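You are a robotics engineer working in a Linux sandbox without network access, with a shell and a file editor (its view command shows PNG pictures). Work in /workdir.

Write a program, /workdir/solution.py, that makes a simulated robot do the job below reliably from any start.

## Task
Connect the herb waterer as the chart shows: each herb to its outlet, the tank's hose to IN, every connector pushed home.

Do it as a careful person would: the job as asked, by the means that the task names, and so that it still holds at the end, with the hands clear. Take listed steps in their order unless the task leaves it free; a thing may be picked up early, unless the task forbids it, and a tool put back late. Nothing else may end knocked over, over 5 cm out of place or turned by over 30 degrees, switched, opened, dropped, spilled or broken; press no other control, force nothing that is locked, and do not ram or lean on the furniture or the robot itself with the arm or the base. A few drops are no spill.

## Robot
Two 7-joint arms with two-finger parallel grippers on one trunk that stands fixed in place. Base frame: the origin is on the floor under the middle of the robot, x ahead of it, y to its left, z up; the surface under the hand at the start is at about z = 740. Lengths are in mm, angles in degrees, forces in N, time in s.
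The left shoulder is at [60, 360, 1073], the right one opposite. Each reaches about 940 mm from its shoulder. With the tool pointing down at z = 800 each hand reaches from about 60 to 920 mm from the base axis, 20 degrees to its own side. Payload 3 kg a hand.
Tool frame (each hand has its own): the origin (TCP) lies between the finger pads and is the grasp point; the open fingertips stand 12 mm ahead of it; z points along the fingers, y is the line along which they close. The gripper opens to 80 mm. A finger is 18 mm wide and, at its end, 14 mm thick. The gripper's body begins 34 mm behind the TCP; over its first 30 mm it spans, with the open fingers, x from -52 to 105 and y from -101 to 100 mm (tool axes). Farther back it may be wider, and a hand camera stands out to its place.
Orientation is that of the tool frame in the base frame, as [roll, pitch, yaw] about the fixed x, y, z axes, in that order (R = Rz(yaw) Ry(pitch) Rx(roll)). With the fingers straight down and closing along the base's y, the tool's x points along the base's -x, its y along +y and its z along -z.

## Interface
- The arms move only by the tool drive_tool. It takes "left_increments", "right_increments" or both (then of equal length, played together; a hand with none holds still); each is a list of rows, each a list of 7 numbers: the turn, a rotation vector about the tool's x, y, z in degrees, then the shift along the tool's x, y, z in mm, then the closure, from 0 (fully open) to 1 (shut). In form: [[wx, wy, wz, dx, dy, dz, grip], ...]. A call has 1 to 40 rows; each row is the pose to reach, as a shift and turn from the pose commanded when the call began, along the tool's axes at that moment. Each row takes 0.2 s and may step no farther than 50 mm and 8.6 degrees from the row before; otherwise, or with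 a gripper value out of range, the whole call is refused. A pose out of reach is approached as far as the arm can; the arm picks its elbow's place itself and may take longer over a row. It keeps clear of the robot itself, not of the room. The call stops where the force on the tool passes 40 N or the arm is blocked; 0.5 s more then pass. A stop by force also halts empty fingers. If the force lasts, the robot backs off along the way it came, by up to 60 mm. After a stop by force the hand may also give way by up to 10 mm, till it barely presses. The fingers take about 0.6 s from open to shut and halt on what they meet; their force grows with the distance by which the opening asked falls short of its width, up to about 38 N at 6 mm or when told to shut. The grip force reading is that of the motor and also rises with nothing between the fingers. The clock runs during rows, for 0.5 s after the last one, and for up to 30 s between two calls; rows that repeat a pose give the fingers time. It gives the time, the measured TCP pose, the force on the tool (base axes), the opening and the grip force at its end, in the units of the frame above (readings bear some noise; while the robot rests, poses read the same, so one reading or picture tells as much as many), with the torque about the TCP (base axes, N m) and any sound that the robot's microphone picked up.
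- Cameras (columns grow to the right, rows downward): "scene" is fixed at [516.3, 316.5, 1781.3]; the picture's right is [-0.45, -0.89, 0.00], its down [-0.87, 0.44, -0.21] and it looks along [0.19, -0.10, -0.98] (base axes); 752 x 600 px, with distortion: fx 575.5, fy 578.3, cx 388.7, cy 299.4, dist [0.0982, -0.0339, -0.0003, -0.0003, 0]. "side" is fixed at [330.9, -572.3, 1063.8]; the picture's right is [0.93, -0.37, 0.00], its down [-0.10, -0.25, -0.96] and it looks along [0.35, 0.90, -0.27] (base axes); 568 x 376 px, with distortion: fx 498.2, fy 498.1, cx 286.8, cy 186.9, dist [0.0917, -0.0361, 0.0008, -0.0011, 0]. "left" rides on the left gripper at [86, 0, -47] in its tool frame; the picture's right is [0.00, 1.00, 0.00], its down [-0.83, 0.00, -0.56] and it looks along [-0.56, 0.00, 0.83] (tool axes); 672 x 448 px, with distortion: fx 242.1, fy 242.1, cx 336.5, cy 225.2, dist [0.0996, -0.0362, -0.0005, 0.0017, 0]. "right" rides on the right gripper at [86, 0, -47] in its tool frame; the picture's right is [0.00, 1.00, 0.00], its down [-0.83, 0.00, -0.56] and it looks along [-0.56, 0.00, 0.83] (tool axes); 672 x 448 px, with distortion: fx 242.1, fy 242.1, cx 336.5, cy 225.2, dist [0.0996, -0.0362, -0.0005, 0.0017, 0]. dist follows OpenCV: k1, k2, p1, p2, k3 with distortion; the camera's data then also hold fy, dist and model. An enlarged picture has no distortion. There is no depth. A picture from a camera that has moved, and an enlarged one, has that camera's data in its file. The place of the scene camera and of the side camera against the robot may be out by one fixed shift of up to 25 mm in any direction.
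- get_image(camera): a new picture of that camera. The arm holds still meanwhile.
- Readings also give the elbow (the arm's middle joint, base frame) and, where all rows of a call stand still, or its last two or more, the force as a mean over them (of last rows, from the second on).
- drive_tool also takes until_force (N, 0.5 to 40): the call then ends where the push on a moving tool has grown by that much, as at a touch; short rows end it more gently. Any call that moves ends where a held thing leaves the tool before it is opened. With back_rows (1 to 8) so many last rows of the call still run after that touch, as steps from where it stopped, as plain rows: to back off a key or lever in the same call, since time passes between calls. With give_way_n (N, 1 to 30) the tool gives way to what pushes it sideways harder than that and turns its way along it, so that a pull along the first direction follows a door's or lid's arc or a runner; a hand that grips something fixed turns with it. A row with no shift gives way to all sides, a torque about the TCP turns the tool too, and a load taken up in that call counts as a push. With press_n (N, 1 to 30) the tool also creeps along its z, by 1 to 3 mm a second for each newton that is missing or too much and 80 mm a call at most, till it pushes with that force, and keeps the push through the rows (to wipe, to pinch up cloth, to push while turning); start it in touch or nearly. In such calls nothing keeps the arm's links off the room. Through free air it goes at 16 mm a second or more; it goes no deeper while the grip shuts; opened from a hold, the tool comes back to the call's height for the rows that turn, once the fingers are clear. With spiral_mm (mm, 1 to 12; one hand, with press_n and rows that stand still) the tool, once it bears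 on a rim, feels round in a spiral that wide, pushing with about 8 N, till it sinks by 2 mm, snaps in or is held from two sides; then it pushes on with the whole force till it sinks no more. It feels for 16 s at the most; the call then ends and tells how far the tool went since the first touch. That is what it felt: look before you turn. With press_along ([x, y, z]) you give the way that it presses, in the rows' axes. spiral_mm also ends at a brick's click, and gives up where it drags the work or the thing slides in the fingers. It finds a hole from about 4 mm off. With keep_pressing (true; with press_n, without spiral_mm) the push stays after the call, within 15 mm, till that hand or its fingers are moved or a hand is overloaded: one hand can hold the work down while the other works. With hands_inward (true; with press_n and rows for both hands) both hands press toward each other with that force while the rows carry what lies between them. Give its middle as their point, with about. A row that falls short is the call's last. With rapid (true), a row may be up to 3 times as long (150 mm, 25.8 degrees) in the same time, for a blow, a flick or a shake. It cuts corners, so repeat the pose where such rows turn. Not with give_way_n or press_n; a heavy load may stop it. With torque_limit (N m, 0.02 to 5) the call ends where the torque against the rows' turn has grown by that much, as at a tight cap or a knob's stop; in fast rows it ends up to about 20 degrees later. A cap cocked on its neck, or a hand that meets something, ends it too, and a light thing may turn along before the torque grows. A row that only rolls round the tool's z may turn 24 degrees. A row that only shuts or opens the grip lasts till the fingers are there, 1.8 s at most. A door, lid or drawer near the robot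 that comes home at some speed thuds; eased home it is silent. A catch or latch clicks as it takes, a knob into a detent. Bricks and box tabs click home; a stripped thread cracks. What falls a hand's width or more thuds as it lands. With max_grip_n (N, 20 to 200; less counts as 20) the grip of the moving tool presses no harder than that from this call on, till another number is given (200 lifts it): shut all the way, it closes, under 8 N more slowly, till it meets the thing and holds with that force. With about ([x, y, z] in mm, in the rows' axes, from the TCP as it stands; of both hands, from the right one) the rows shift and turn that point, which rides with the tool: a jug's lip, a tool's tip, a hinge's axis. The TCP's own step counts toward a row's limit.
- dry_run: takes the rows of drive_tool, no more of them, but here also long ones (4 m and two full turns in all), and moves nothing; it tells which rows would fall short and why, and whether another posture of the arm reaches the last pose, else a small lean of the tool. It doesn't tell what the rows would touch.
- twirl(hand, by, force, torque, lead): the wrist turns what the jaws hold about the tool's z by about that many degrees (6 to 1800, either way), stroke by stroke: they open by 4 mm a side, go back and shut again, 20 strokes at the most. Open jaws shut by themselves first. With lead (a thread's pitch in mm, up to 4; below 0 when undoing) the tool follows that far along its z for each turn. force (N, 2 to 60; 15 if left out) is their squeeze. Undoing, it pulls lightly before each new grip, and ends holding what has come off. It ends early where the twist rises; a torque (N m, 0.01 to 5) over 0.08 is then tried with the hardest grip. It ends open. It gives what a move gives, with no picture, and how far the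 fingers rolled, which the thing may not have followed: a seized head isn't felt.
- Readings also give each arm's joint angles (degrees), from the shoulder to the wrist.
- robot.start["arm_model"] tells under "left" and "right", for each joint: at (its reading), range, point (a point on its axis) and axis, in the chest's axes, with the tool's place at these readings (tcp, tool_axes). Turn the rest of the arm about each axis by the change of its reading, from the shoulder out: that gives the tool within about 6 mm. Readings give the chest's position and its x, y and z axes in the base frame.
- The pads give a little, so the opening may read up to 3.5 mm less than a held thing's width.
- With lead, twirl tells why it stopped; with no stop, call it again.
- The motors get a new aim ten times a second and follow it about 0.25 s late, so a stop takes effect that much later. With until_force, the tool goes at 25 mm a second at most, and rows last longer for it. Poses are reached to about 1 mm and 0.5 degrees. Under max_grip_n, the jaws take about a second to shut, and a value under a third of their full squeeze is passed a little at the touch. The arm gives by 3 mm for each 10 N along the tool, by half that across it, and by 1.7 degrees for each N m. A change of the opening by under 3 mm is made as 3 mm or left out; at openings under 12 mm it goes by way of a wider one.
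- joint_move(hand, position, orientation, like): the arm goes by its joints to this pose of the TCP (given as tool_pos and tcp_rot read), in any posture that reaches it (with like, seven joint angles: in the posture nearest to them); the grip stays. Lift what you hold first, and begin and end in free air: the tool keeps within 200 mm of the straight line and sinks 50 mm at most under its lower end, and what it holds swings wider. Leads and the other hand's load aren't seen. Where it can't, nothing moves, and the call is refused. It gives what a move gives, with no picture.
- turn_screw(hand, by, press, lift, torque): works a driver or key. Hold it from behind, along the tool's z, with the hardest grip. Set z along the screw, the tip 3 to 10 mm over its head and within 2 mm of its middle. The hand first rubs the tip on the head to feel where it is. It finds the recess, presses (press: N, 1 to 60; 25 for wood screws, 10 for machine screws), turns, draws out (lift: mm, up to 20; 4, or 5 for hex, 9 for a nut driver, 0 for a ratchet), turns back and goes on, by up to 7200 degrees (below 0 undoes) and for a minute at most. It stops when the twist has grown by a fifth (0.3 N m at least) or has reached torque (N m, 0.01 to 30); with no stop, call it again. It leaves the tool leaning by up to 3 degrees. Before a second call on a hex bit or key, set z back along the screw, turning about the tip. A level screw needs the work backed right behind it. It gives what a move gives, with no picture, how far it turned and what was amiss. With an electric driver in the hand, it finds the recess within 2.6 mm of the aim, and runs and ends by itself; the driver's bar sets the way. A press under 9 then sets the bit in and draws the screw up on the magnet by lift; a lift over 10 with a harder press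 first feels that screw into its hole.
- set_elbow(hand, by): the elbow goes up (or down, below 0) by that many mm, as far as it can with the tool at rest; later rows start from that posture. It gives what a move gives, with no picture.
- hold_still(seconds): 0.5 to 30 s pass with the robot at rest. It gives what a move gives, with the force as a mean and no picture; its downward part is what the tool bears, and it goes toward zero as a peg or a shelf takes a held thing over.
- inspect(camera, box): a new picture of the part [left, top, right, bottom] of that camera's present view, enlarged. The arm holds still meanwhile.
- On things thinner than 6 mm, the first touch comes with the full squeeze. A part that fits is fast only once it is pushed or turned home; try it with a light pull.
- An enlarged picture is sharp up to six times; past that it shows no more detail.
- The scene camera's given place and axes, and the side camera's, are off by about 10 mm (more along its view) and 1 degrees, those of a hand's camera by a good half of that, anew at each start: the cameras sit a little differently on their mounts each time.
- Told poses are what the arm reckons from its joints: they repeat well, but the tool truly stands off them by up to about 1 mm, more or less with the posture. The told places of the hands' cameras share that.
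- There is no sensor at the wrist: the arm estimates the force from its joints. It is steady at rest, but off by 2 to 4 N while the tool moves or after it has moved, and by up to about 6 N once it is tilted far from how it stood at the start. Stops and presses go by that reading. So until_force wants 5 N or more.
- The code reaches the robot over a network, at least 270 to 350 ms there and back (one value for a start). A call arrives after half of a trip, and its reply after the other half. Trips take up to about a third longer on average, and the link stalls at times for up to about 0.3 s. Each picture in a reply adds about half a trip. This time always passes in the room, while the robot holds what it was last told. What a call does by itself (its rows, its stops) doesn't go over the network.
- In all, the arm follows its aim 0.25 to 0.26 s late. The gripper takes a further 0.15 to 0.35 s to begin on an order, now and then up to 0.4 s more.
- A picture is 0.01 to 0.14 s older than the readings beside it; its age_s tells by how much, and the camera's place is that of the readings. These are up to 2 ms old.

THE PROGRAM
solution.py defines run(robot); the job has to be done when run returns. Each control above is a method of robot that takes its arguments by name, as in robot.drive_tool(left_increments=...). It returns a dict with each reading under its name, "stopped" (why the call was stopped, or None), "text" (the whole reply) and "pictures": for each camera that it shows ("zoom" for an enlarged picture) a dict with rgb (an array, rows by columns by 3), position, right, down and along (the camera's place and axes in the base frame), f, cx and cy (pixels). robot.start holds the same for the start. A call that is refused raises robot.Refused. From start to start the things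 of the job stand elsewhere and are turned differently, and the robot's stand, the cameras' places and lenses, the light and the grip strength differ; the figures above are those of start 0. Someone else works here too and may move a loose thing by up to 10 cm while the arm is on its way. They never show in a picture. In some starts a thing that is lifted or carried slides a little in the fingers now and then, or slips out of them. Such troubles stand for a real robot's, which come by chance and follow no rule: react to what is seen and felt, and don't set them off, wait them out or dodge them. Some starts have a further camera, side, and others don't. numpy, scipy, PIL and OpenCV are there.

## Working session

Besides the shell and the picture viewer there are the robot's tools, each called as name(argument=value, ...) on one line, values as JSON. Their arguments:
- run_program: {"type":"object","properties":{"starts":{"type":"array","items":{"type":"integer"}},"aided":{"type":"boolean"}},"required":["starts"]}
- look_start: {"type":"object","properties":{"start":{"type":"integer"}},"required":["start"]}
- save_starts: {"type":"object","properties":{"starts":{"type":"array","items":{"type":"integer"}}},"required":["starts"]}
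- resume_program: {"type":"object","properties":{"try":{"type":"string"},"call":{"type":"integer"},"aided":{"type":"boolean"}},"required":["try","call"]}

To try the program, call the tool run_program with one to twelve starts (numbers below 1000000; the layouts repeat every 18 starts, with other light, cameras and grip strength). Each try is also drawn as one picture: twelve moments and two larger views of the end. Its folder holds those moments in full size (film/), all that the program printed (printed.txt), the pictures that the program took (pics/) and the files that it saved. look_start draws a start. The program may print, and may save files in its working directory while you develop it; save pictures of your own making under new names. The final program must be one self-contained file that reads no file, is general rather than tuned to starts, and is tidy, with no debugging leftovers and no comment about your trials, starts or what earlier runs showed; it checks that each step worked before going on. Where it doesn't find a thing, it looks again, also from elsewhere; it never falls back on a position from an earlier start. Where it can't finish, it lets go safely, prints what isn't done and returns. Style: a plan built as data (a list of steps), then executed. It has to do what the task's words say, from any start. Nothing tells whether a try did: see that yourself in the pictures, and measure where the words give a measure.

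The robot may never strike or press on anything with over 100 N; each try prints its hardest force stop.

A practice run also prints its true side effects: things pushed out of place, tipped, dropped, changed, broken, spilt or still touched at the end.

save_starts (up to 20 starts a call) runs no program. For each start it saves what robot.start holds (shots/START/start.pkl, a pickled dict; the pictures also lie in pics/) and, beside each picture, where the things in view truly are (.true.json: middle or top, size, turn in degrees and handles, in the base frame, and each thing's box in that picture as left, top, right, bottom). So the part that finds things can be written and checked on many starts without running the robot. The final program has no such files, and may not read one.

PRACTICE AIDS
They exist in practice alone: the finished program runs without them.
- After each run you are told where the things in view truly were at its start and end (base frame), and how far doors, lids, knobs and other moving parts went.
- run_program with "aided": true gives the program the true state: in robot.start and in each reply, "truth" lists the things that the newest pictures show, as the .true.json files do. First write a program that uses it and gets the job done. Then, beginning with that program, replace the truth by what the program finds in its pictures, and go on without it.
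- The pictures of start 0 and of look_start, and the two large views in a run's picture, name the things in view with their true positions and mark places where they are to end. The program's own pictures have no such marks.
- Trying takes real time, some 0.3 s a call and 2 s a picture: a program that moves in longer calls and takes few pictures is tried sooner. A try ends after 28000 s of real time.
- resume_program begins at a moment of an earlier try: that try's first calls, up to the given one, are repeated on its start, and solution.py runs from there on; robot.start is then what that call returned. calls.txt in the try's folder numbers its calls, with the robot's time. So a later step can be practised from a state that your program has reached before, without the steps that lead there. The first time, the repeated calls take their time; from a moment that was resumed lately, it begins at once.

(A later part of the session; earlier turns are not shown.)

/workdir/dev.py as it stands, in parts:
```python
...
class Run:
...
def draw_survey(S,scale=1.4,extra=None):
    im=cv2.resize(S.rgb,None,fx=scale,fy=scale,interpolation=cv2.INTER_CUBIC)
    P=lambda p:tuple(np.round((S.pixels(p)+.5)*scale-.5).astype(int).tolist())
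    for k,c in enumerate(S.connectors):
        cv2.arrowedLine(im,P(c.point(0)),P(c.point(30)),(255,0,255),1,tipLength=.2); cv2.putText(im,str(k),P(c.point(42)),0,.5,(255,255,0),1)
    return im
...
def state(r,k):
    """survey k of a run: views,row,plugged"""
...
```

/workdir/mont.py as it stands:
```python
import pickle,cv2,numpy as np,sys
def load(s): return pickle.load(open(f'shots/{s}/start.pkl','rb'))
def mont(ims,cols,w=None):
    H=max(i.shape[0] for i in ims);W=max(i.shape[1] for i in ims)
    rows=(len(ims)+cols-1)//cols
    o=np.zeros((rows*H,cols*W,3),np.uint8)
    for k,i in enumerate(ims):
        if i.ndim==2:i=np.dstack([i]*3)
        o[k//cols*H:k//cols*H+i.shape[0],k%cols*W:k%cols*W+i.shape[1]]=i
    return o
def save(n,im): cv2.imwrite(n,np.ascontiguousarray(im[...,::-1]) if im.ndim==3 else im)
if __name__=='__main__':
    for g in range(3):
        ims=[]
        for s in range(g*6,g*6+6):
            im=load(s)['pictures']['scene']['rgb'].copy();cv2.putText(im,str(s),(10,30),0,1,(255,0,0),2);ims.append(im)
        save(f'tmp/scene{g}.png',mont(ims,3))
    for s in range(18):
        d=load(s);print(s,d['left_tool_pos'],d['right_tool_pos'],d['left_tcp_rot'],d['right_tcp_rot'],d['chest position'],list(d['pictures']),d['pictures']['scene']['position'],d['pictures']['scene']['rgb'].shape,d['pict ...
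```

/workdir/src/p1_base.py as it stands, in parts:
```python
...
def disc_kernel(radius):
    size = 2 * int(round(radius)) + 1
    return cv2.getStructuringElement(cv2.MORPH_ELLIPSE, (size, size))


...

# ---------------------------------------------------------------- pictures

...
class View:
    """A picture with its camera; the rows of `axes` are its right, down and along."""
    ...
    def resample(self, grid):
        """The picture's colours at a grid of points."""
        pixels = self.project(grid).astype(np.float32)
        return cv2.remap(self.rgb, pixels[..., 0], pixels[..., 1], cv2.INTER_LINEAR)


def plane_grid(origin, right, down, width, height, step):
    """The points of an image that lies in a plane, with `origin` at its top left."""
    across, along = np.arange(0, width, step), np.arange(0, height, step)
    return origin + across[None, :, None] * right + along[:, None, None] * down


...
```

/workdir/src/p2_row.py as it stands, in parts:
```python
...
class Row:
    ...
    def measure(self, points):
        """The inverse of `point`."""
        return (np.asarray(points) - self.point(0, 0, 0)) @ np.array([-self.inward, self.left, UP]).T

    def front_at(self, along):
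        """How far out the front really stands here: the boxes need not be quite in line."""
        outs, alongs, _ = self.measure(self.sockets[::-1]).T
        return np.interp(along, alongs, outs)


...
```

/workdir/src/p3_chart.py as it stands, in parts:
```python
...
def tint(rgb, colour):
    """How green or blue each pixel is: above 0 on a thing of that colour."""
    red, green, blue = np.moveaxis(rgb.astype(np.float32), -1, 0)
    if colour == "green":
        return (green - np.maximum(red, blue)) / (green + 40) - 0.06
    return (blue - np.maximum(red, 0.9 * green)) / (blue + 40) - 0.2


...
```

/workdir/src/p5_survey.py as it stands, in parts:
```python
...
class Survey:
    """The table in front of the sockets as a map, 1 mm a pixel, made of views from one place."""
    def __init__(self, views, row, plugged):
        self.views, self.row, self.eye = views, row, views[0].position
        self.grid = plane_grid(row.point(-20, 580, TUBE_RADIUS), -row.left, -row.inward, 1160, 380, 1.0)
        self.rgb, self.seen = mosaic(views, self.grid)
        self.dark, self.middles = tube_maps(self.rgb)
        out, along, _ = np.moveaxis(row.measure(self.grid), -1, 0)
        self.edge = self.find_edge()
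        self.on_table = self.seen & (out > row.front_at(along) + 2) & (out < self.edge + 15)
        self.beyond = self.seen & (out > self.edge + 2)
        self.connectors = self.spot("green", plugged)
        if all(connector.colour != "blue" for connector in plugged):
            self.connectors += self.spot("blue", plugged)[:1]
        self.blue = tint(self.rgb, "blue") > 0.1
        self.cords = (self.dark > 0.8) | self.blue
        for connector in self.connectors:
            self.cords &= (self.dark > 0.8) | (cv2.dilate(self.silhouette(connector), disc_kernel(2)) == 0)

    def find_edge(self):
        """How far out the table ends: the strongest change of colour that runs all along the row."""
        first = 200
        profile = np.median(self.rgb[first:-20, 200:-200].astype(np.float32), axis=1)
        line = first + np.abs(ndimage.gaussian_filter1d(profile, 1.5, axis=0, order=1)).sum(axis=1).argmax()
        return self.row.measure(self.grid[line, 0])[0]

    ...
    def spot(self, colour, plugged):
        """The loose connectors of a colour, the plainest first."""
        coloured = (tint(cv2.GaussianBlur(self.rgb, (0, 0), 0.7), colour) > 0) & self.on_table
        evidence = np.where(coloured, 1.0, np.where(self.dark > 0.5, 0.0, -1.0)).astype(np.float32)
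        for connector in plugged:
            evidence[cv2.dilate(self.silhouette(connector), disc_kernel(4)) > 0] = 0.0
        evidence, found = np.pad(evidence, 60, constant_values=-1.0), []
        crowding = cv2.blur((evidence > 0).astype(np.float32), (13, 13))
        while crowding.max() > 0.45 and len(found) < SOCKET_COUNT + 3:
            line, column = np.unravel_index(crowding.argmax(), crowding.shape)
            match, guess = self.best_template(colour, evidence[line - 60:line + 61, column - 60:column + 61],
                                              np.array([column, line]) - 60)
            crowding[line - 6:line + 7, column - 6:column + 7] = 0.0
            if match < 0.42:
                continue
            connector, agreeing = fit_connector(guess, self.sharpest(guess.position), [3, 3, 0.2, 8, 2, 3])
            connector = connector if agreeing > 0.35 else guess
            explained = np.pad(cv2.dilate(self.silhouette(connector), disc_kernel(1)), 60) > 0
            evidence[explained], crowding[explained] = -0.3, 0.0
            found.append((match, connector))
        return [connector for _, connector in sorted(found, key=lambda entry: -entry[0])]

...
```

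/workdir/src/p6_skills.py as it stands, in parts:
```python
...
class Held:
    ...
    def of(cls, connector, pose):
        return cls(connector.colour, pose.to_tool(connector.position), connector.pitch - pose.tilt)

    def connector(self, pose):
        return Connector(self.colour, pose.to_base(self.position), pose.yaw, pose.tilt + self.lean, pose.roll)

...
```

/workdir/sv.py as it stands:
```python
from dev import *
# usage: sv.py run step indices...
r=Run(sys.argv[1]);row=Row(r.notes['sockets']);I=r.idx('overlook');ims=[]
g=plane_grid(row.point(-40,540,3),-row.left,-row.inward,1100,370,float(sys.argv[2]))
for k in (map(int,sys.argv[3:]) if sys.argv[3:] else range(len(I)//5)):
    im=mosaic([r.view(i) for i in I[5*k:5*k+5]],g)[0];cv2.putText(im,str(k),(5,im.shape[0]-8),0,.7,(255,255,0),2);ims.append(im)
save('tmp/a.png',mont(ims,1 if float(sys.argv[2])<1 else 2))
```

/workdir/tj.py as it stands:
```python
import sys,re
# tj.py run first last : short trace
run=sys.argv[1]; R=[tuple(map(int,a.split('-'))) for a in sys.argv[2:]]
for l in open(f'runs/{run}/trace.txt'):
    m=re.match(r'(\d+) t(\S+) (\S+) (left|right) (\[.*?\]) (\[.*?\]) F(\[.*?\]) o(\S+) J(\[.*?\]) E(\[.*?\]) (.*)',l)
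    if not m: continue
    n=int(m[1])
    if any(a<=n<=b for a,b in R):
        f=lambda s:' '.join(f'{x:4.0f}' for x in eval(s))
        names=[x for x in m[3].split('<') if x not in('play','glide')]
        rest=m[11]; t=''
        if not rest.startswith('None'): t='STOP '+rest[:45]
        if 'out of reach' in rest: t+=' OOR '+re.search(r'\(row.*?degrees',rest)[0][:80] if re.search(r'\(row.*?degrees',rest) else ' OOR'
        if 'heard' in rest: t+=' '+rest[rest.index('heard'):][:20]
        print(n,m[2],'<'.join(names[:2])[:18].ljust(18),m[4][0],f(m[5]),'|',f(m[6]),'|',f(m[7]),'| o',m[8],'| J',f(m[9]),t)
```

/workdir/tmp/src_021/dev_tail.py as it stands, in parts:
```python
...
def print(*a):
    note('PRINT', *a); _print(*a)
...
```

View /workdir/runs/024_start119/film.png

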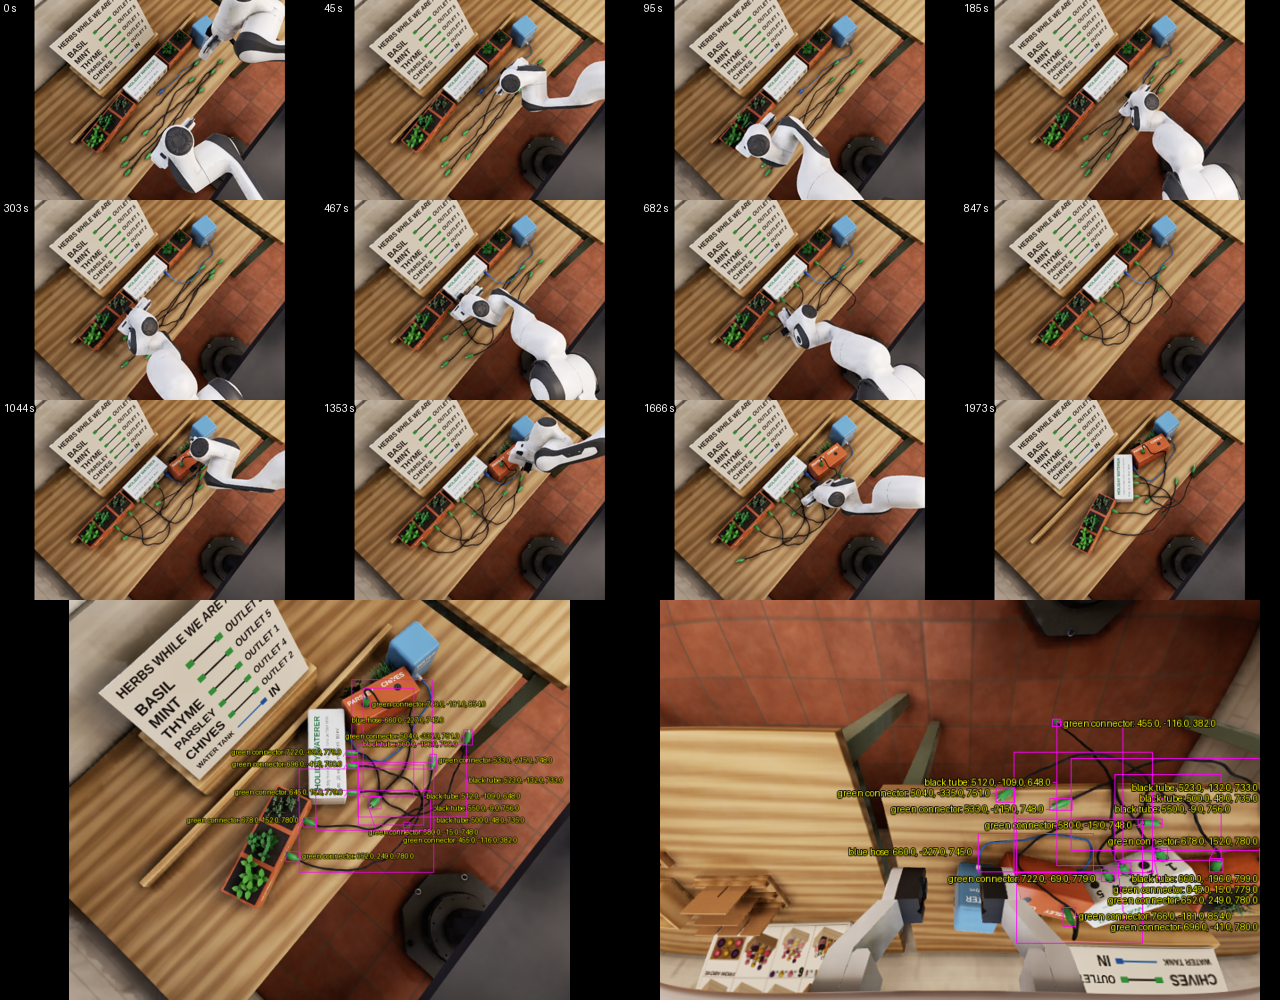

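```bash
cd /workdir && cut -c1-200 runs/024_start119/events.txt | awk -F'[][ ]' '$2>=386 && $2<=540'; python tj.py 024_start119 87-93; python sv.py 024_start119 1.3 3 6 7 9 10 12 13 14 15 16
```

```text
[386 p131 t732] gap 1.43 [ 0.  -0.7  0. ]
[389 p131 t738] regrip left [ 22.2 256.6  48.1] [ 3.5 28.8  0.2] F[-0.4  0.1  2.3] o14.2
[391 p131 t745] push 35.00 [] [ 0.  -0.3  0. ] -0.10 [-1.4  1.1  2.7] [-0.1  0.   0.1]
[395 p132 t750] gap 1.01 [ 0.6 -0.7  0. ]
[398 p132 t757] regrip left [ 21.8 256.5  47. ] [ 3.4 32.7 -0.1] F[ 0.1 -3.9  2.1] o14.2
[400 p132 t764] push 35.00 [] [ 0.5  0.  -0.2] -0.20 [-2.1 -2.2  2.5] [-0.2 -0.  -0.1]
[404 p133 t769] gap 0.45 [ 0.3 -0.5  0. ]
[410 p138 t772] moved [0, 1, 2] [14.1  6.2 -1.6  3.   2.8  2.6]
[410 p138 t772] haul left [274.3 138.    3.  273.  148.9  14.4 149.6 177.7  50. ] -104.18
[415 p138 t789] gripped left [272.6 148.9  14.6] [-104.3   12.2   -0.3] F[-0.1 -2.   0.7] o3.6
[416 p138 t793] hauled left [150.4 178.3  50.1] [-104.4   12.1    0.2] F[-1.5 -1.   1.5] o3.6
[427 p143 t807] MOVE pot 2 to outlet 5 7 [ 187.5 -241.5    7.5] 271 [15, 18] 4 281.00
[427 p143 t807] relay 7 left 20.50 -4.00 0.00 False [ 187.5 -245.5   20.7] [ 205.  -210.     7.5] 270.63
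[432 p145 t818] close [ 186.9 -240.     8.7] 271.18 -2.20 0.82
[436 p145 t826] gripped left [ 186.7 -244.2   20.7] [-88.8  19.7   0. ] F[-0.4 -3.   1.5] o13.9
[447 p150 t839] haul right [ 278.2 -205.4    3.   270.1 -212.3   14.4  150.  -231.6   50. ] 151.82
[452 p150 t857] PRINT pot 2 to outlet 5 (from the left): the fingers came down on something
[461 p155 t868] haul right [ 277.8 -204.8    3.   259.6 -213.9   14.4  150.  -232.5   50. ] 164.79
[467 p155 t887] gripped right [ 259.4 -213.2   14.5] [165.   11.7   0. ] F[-0.5  0.   1. ] o4.0
[468 p155 t891] hauled right [ 150.6 -233.2   50.1] [165.   11.7   0. ] F[-0.8  0.4  0.3] o4.0
[479 p160 t906] haul right [ 277.5 -246.2    3.   268.8 -252.3   14.4  139.4 -269.2   50. ] 159.52
[485 p160 t926] gripped right [ 267.5 -251.2   18.1] [159.5  11.8  -0.3] F[-2.   2.1  6.5] o0.0
[485 p160 t926] PRINT pot 2 to outlet 5 (from the left): the right hand's opening of 0.0 mm shows a bad grip
[494 p165 t938] haul right [ 305.7 -225.9    3.   303.1 -236.5   14.4  150.  -238.8   50. ] 114.87
[500 p165 t956] gripped right [ 303.4 -236.7   14.1] [114.8  12.1  -0.4] F[-1.2 -0.5  0.6] o0.0
[500 p165 t956] PRINT pot 2 to outlet 5 (from the left): the right hand's opening of 0.0 mm shows a bad grip
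[509 p170 t967] haul right [ 306.4 -224.     3.   297.8 -242.4   14.4  150.  -243.3   50. ] 138.05
[515 p170 t986] gripped right [ 296.9 -242.3   13.6] [138.1  12.4  -0.1] F[-1.6  0.4  0.5] o0.0
[515 p170 t986] PRINT pot 2 to outlet 5 (from the left): the right hand's opening of 0.0 mm shows a bad grip
[524 p175 t997] haul right [ 305.1 -229.2    3.   288.8 -247.2   14.4  146.2 -250.5   50. ] 162.62
[530 p175 t1016] gripped right [ 289.6 -247.8   13.8] [162.5  11.9  -0.3] F[-0.9 -0.4  0.8] o3.6
[531 p175 t1020] hauled right [ 146.  -250.5   49.9] [162.5  11.9  -0.3] F[-1.1  0.8  0.9] o3.6
88 139.7 swing<park         l  349  430 1080 | -180   -0  180 |   -0   -1   -0 | o 0.0 | J  -14  -48    1  158    1   69  -14 
89 142.8 swing<fly          r  732 -344  909 |  180   28  180 |   -1    0    0 | o 79.9 | J  -17   28   16  118  -34    9   27 
90 144.2 move<fly           r  734 -348  886 | -180   29 -180 |   -0   -1    3 | o 35.6 | J  -14   30   12  117  -36    6   30 STOP stopped in row 3 (right hand): the force on t
91 146.5 let_go<attempt     r  667 -347  883 | -180   29 -180 |   -1   -0   -0 | o 0.0 | J   -8   22    3  130  -40   -2   35 
92 152.4 let_go<attempt     r  668 -347  761 | -180   29 -180 |    1   -0    2 | o 0.0 | J   11   42  -16  124  -36  -18   38 
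93 154.2 set_opening<let_go r  668 -347  761 | -180   29 -180 |    0   -2    2 | o 21.8 | J   11   43  -16  124  -35  -18   38 
```

View /workdir/tmp/a.png

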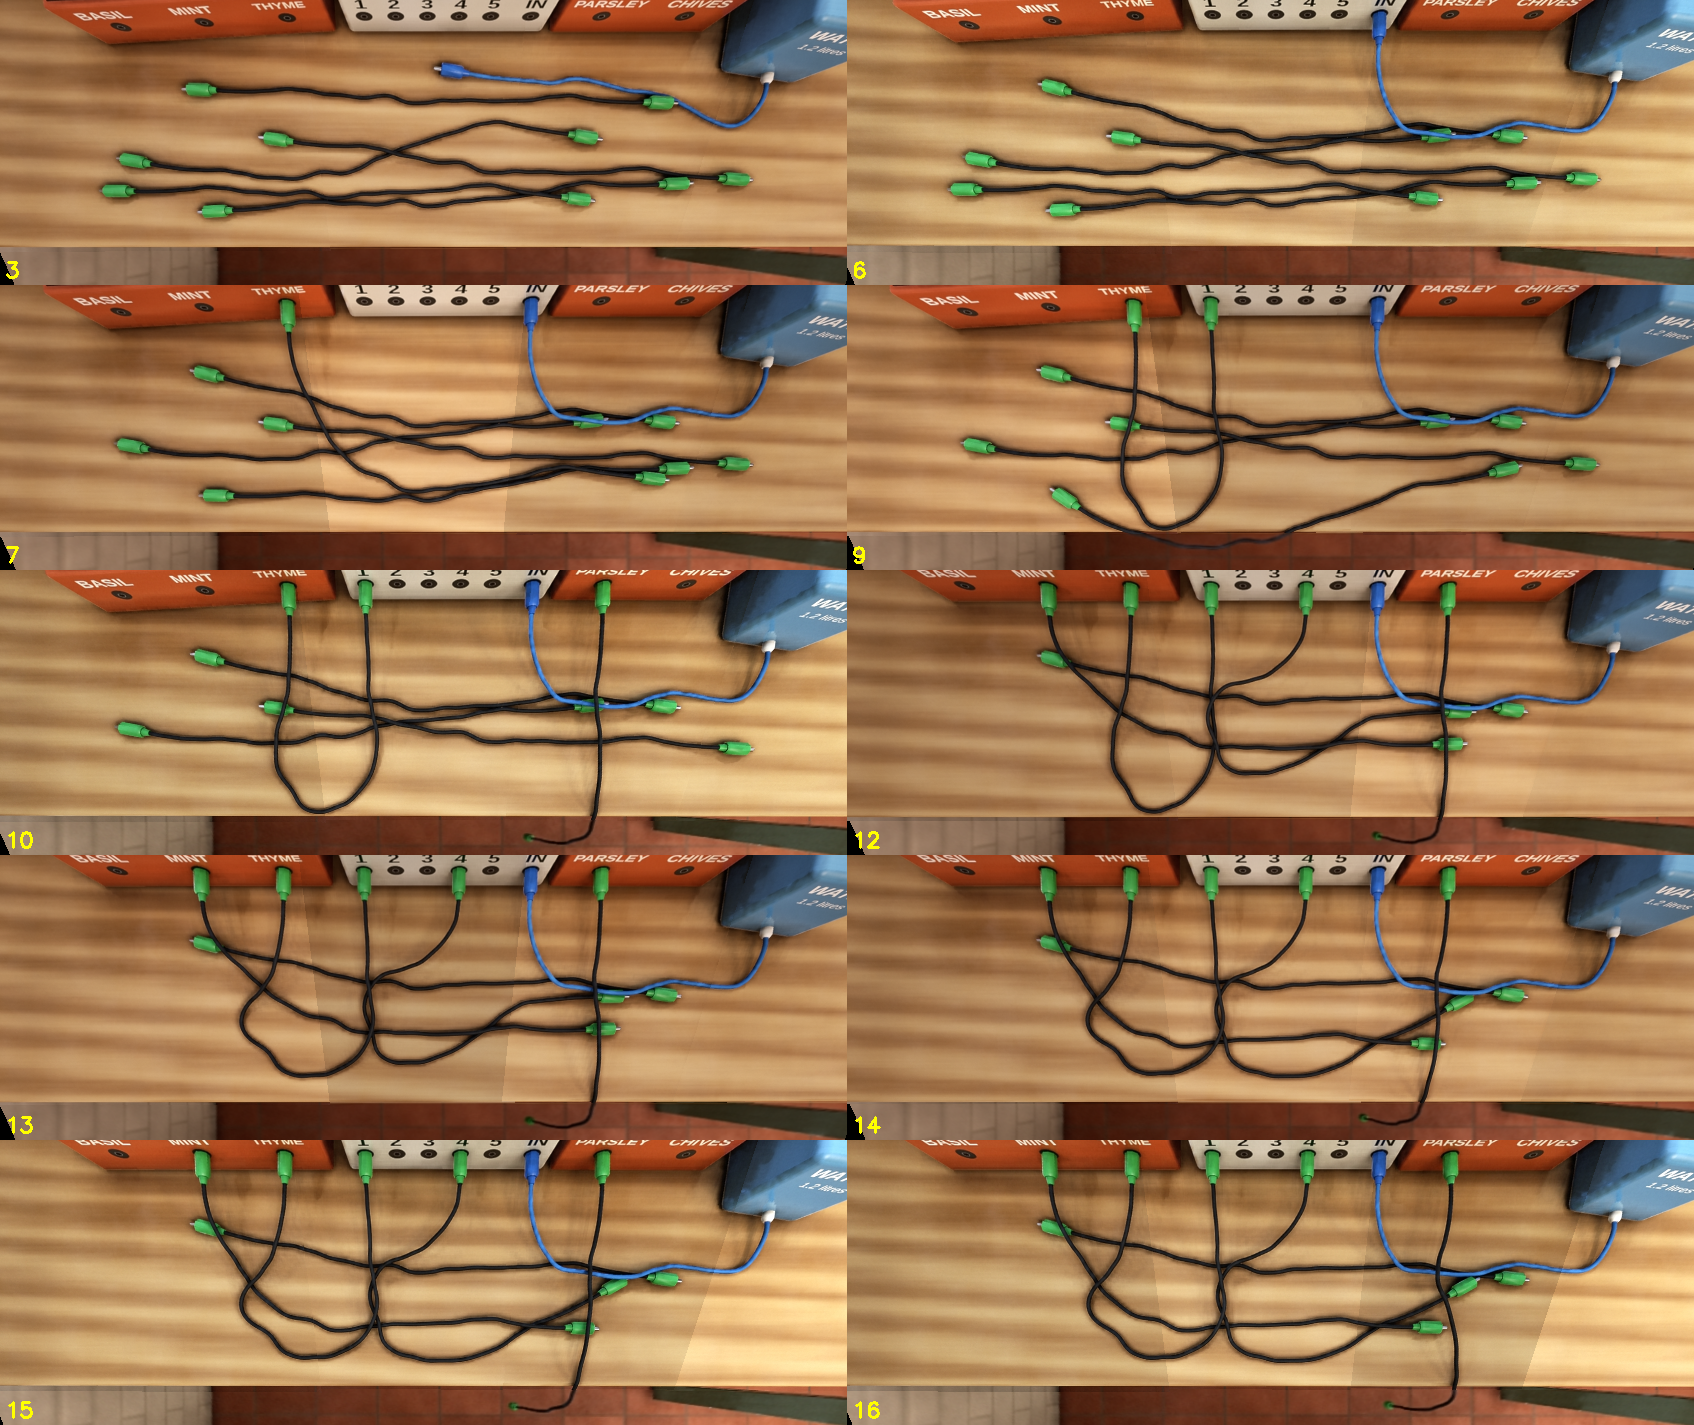

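```bash
cd /workdir && cat > t2.py <<'EOF'
from dev import *
import json
ims=[]
for n in range(18):
    s=pickle.load(open(f'shots/{n}/start.pkl','rb'))
    v=View.of(s['pictures']['scene'])
    f=glob.glob(f'shots/{n}/**/*scene*.true.json',recursive=True)[0]
    T=json.load(open(f)); T=T if isinstance(T,list) else T.get('things',T)
    if n==0: print(str(T)[:300])
    P=np.array([t['middle'] for t in T if 'hose' in str(t.get('name',t.get('what','')))])
    c=P[0]
    g=plane_grid(np.array([c[0]+130,c[1]+760,743.]),np.array([0,-1.,0]),np.array([-1.,0,0]),1120,400,2.0)
    im=v.resample(g).copy(); cv2.putText(im,str(n),(5,im.shape[0]-8),0,.7,(255,255,0),2); ims.append(im)
save('tmp/a.png',mont(ims,3))
EOF
python t2.py
```

```text
[{'name': 'black tube', 'centre': [531.0, 295.0, 743.0], 'corners': [[536.0, 19.0, 748.0], [526.0, 571.0, 748.0], [526.0, 571.0, 748.0], [536.0, 19.0, 748.0]], 'top_z': 748.0, 'box': [241, 348, 516, 499]}, {'name': 'green connector', 'centre': [526.0, 592.0, 748.0], 'size': [15.0, 15.0, 46.0], 'yaw'Traceback (most recent call last):
  File "/workdir/t2.py", line 10, in <module>
    P=np.array([t['middle'] for t in T if 'hose' in str(t.get('name',t.get('what','')))])
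                ~^^^^^^^^^^
KeyError: 'middle'
```

View /workdir/tmp/a.png

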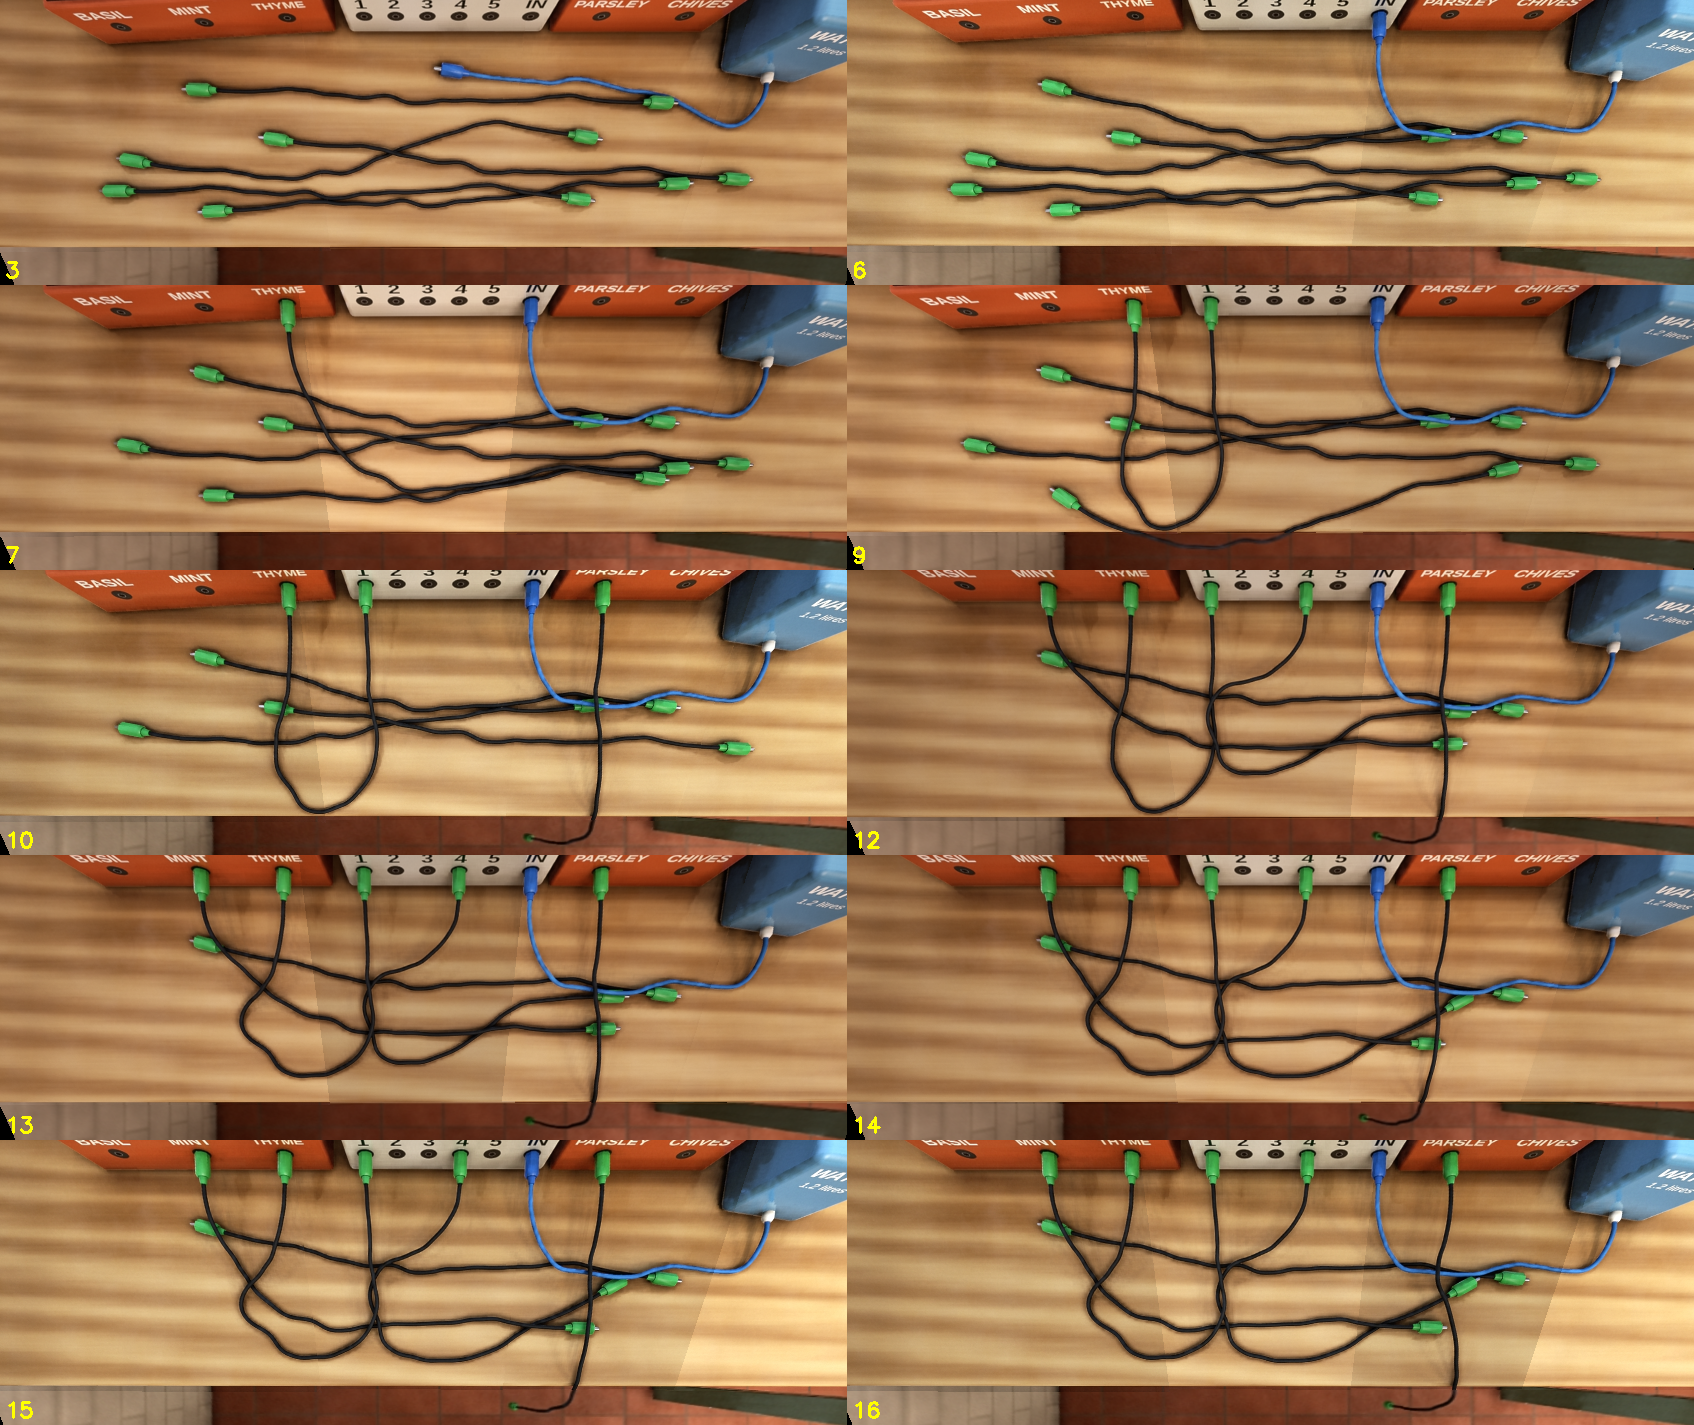

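```bash
cd /workdir && sed -i "s/t\['middle'\]/t['centre']/; /if n==0/d" t2.py && python t2.py
```

```text
(no output)
```

View /workdir/tmp/a.png

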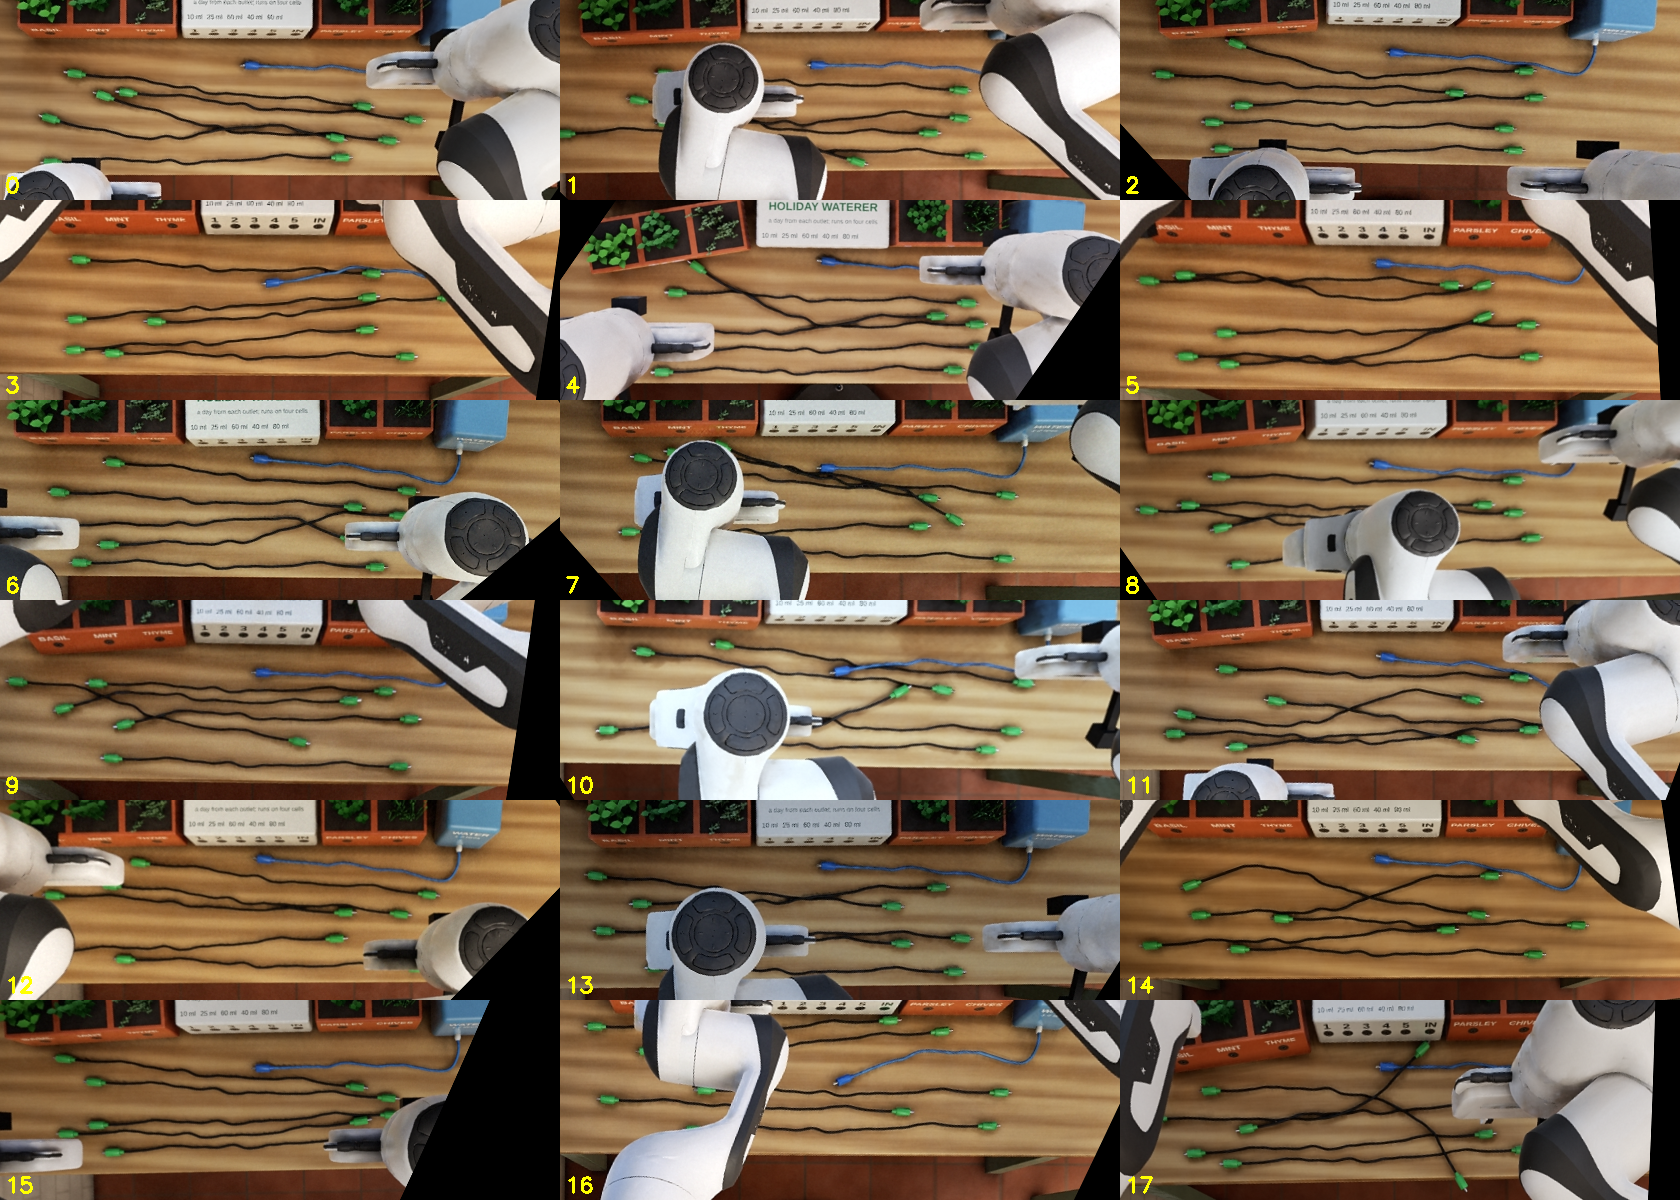

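```bash
cd /workdir && cat > t2.py <<'EOF'
from dev import *
ims=[]
for name,k in (('024_start119',3),('024_start119',10),('023_start2',3),('024_start114',1),('024_start116',14)):
    r=Run(name); views,row,pl=state(r,k); S=Survey(views,row,pl.values())
    im=draw_survey(S,1.0)[:,600:]
    t=tint(cv2.GaussianBlur(S.rgb,(0,0),0.7),'blue')[:,600:]
    m=np.clip(128+t*400,0,255).astype(np.uint8)
    o=cv2.morphologyEx((t>-0.08).astype(np.uint8),cv2.MORPH_OPEN,disc_kernel(12))
    ims.append(np.hstack([im,np.dstack([m,m,m]),np.dstack([o*255,(t>0)*np.uint8(255),m*0])])[:200])
save('tmp/a.png',np.vstack(ims))
EOF
python t2.py
```

```text
(no output)
```

View /workdir/tmp/a.png

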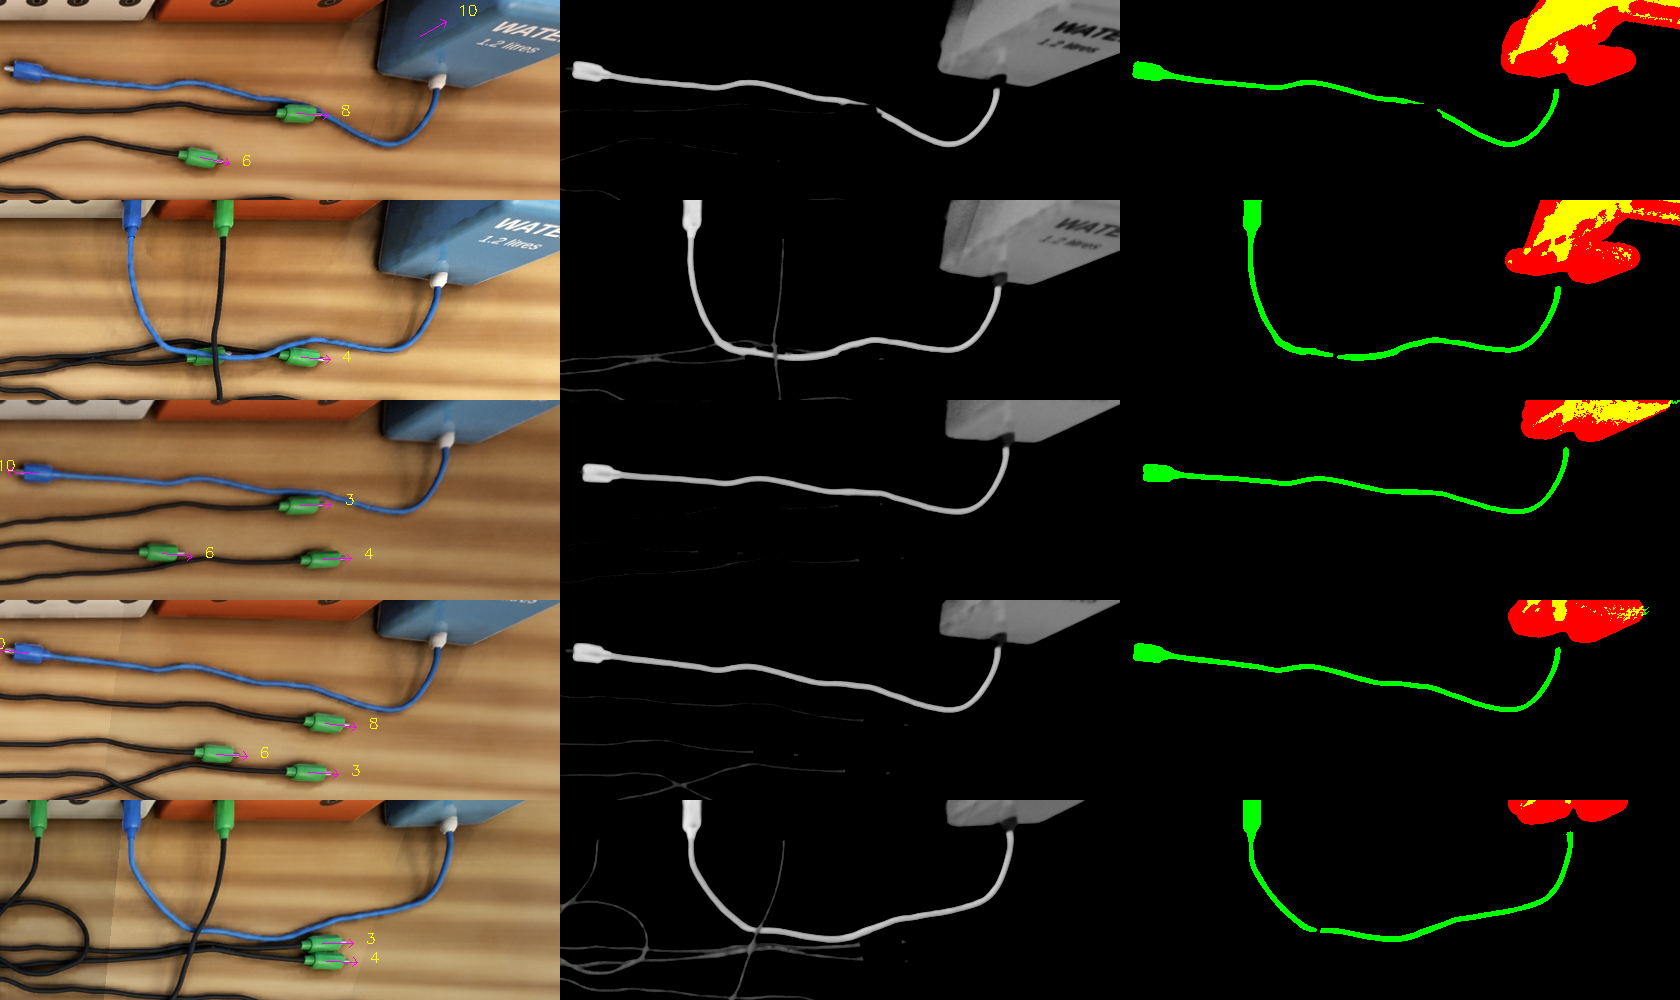

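```bash
cd /workdir && cp -r src tmp/src_024 && python - <<'EOF'
def edit(p, *pairs):
    s=open(p).read()
    for a,b in pairs:
        if isinstance(a,tuple):
            i=s.index(a[0]); j=s.index(a[1],i) if a[1] else len(s); s=s[:i]+b+s[j:]
        else:
            assert s.count(a)==1,(p,a,s.count(a)); s=s.replace(a,b)
    open(p,'w').write(s)
open('ed.py','w').write('''def edit(p, *pairs):
    s=open(p).read()
    for a,b in pairs:
        if isinstance(a,tuple):
            i=s.index(a[0]); j=s.index(a[1],i) if a[1] else len(s); s=s[:i]+b+s[j:]
        else:
            assert s.count(a)==1,(p,a,s.count(a)); s=s.replace(a,b)
    open(p,'w').write(s)
''')
edit('src/p5_survey.py',
(("        out, along, _ = np.moveaxis(row.measure(self.grid)","        self.cords = (self.dark"),
'''        out, along, _ = np.moveaxis(row.measure(self.grid), -1, 0)
        self.edge = self.find_edge()
        bluish = (tint(cv2.blur(self.rgb, (3, 3)), "blue") > -0.17) & (out < 130) & (along < row.measure(row.sockets[-1])[1])
        tank = cv2.morphologyEx((bluish & self.seen).astype(np.uint8), cv2.MORPH_OPEN, disc_kernel(12))
        self.tank = np.column_stack([out[tank > 0], along[tank > 0]])
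        self.blue = (tint(self.rgb, "blue") > 0.1) & (tank == 0)
        self.on_table = (self.seen & (out > row.front_at(along) + 2) & (out < self.edge + 15)
                         & (cv2.dilate(tank, disc_kernel(6)) == 0))
        self.beyond = self.seen & (out > self.edge + 2)
        self.connectors = self.spot("green", plugged)
        if all(connector.colour != "blue" for connector in plugged):
            self.connectors += self.spot("blue", plugged)[:1]
'''),
('''        evidence = np.where(coloured, 1.0, np.where(self.dark > 0.5, 0.0, -1.0)).astype(np.float32)
''','''        covered = (self.dark > 0.5) | (cv2.dilate(self.blue.astype(np.uint8), disc_kernel(1)) > 0) & (colour != "blue")
        evidence = np.where(coloured, 1.0, np.where(covered, 0.0, -1.0)).astype(np.float32)
'''))
EOF
cat > t2.py <<'EOF'
from dev import *
import dev
for name,ks in (('024_start119',(0,3,6,9,10,11,12)),('023_start2',(3,8)),('024_start114',(1,7)),('024_start116',(14,))):
  r=Run(name)
  for k in ks:
    views,row,pl=state(r,k); S=Survey(views,row,pl.values())
    left=S.tank[:,1].max(); print(name,k,len(S.connectors),len(pl),'tank',S.tank[S.tank[:,1]>left-40,0].max().round(),S.tank[:,0].max().round(),left.round(),row.measure(row.sockets[-1]), S.tank[S.tank[:,0]>S.tank[:,0].max()-12,1].mean().round())
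r=Run('024_start119'); views,row,pl=state(r,10); S=Survey(views,row,pl.values())
c=(tint(cv2.GaussianBlur(S.rgb,(0,0),0.7),'green')>0)
sub=np.s_[130:180,770:850]
print(c[sub].sum(), cv2.blur(c.astype(np.float32),(13,13))[sub].max())
save('tmp/a.png',cv2.resize(np.hstack([S.rgb[sub],np.dstack([c[sub]*np.uint8(255)]*3)]),None,fx=8,fy=8,interpolation=cv2.INTER_NEAREST))
EOF
python t2.py
```

```text
024_start119 0 11 0 tank 56.0 64.0 -399.0 [   0.3 -324.3   40.3] -476.0
024_start119 3 11 0 tank 58.0 65.0 -400.0 [   0.8 -324.5   40.3] -477.0
024_start119 6 10 1 tank 57.0 64.0 -401.0 [   0.5 -324.3   40.1] -477.0
024_start119 9 8 3 tank 57.0 65.0 -399.0 [   0.8 -324.9   39.3] -477.0
024_start119 10 6 4 tank 56.0 64.0 -402.0 [   0.8 -324.6   39.3] -478.0
024_start119 11 5 5 tank 56.0 63.0 -399.0 [   0.3 -324.6   39.5] -472.0
024_start119 12 4 6 tank 61.0 69.0 -398.0 [   4.4 -324.6   39.5] -476.0
023_start2 3 11 0 tank 19.0 21.0 -406.0 [   0.4 -324.3   39.5] -463.0
023_start2 8 7 4 tank 20.0 22.0 -406.0 [   0.1 -324.5   40.3] -463.0
024_start114 1 11 0 tank 18.0 23.0 -401.0 [   1.2 -324.4   39.9] -466.0
024_start114 7 8 2 tank 17.0 21.0 -402.0 [   1.5 -325.6   39.9] -464.0
024_start116 14 6 5 tank 5.0 5.0 -407.0 [   2.9 -325.2   40.3] -454.0
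399 0.6804734
```

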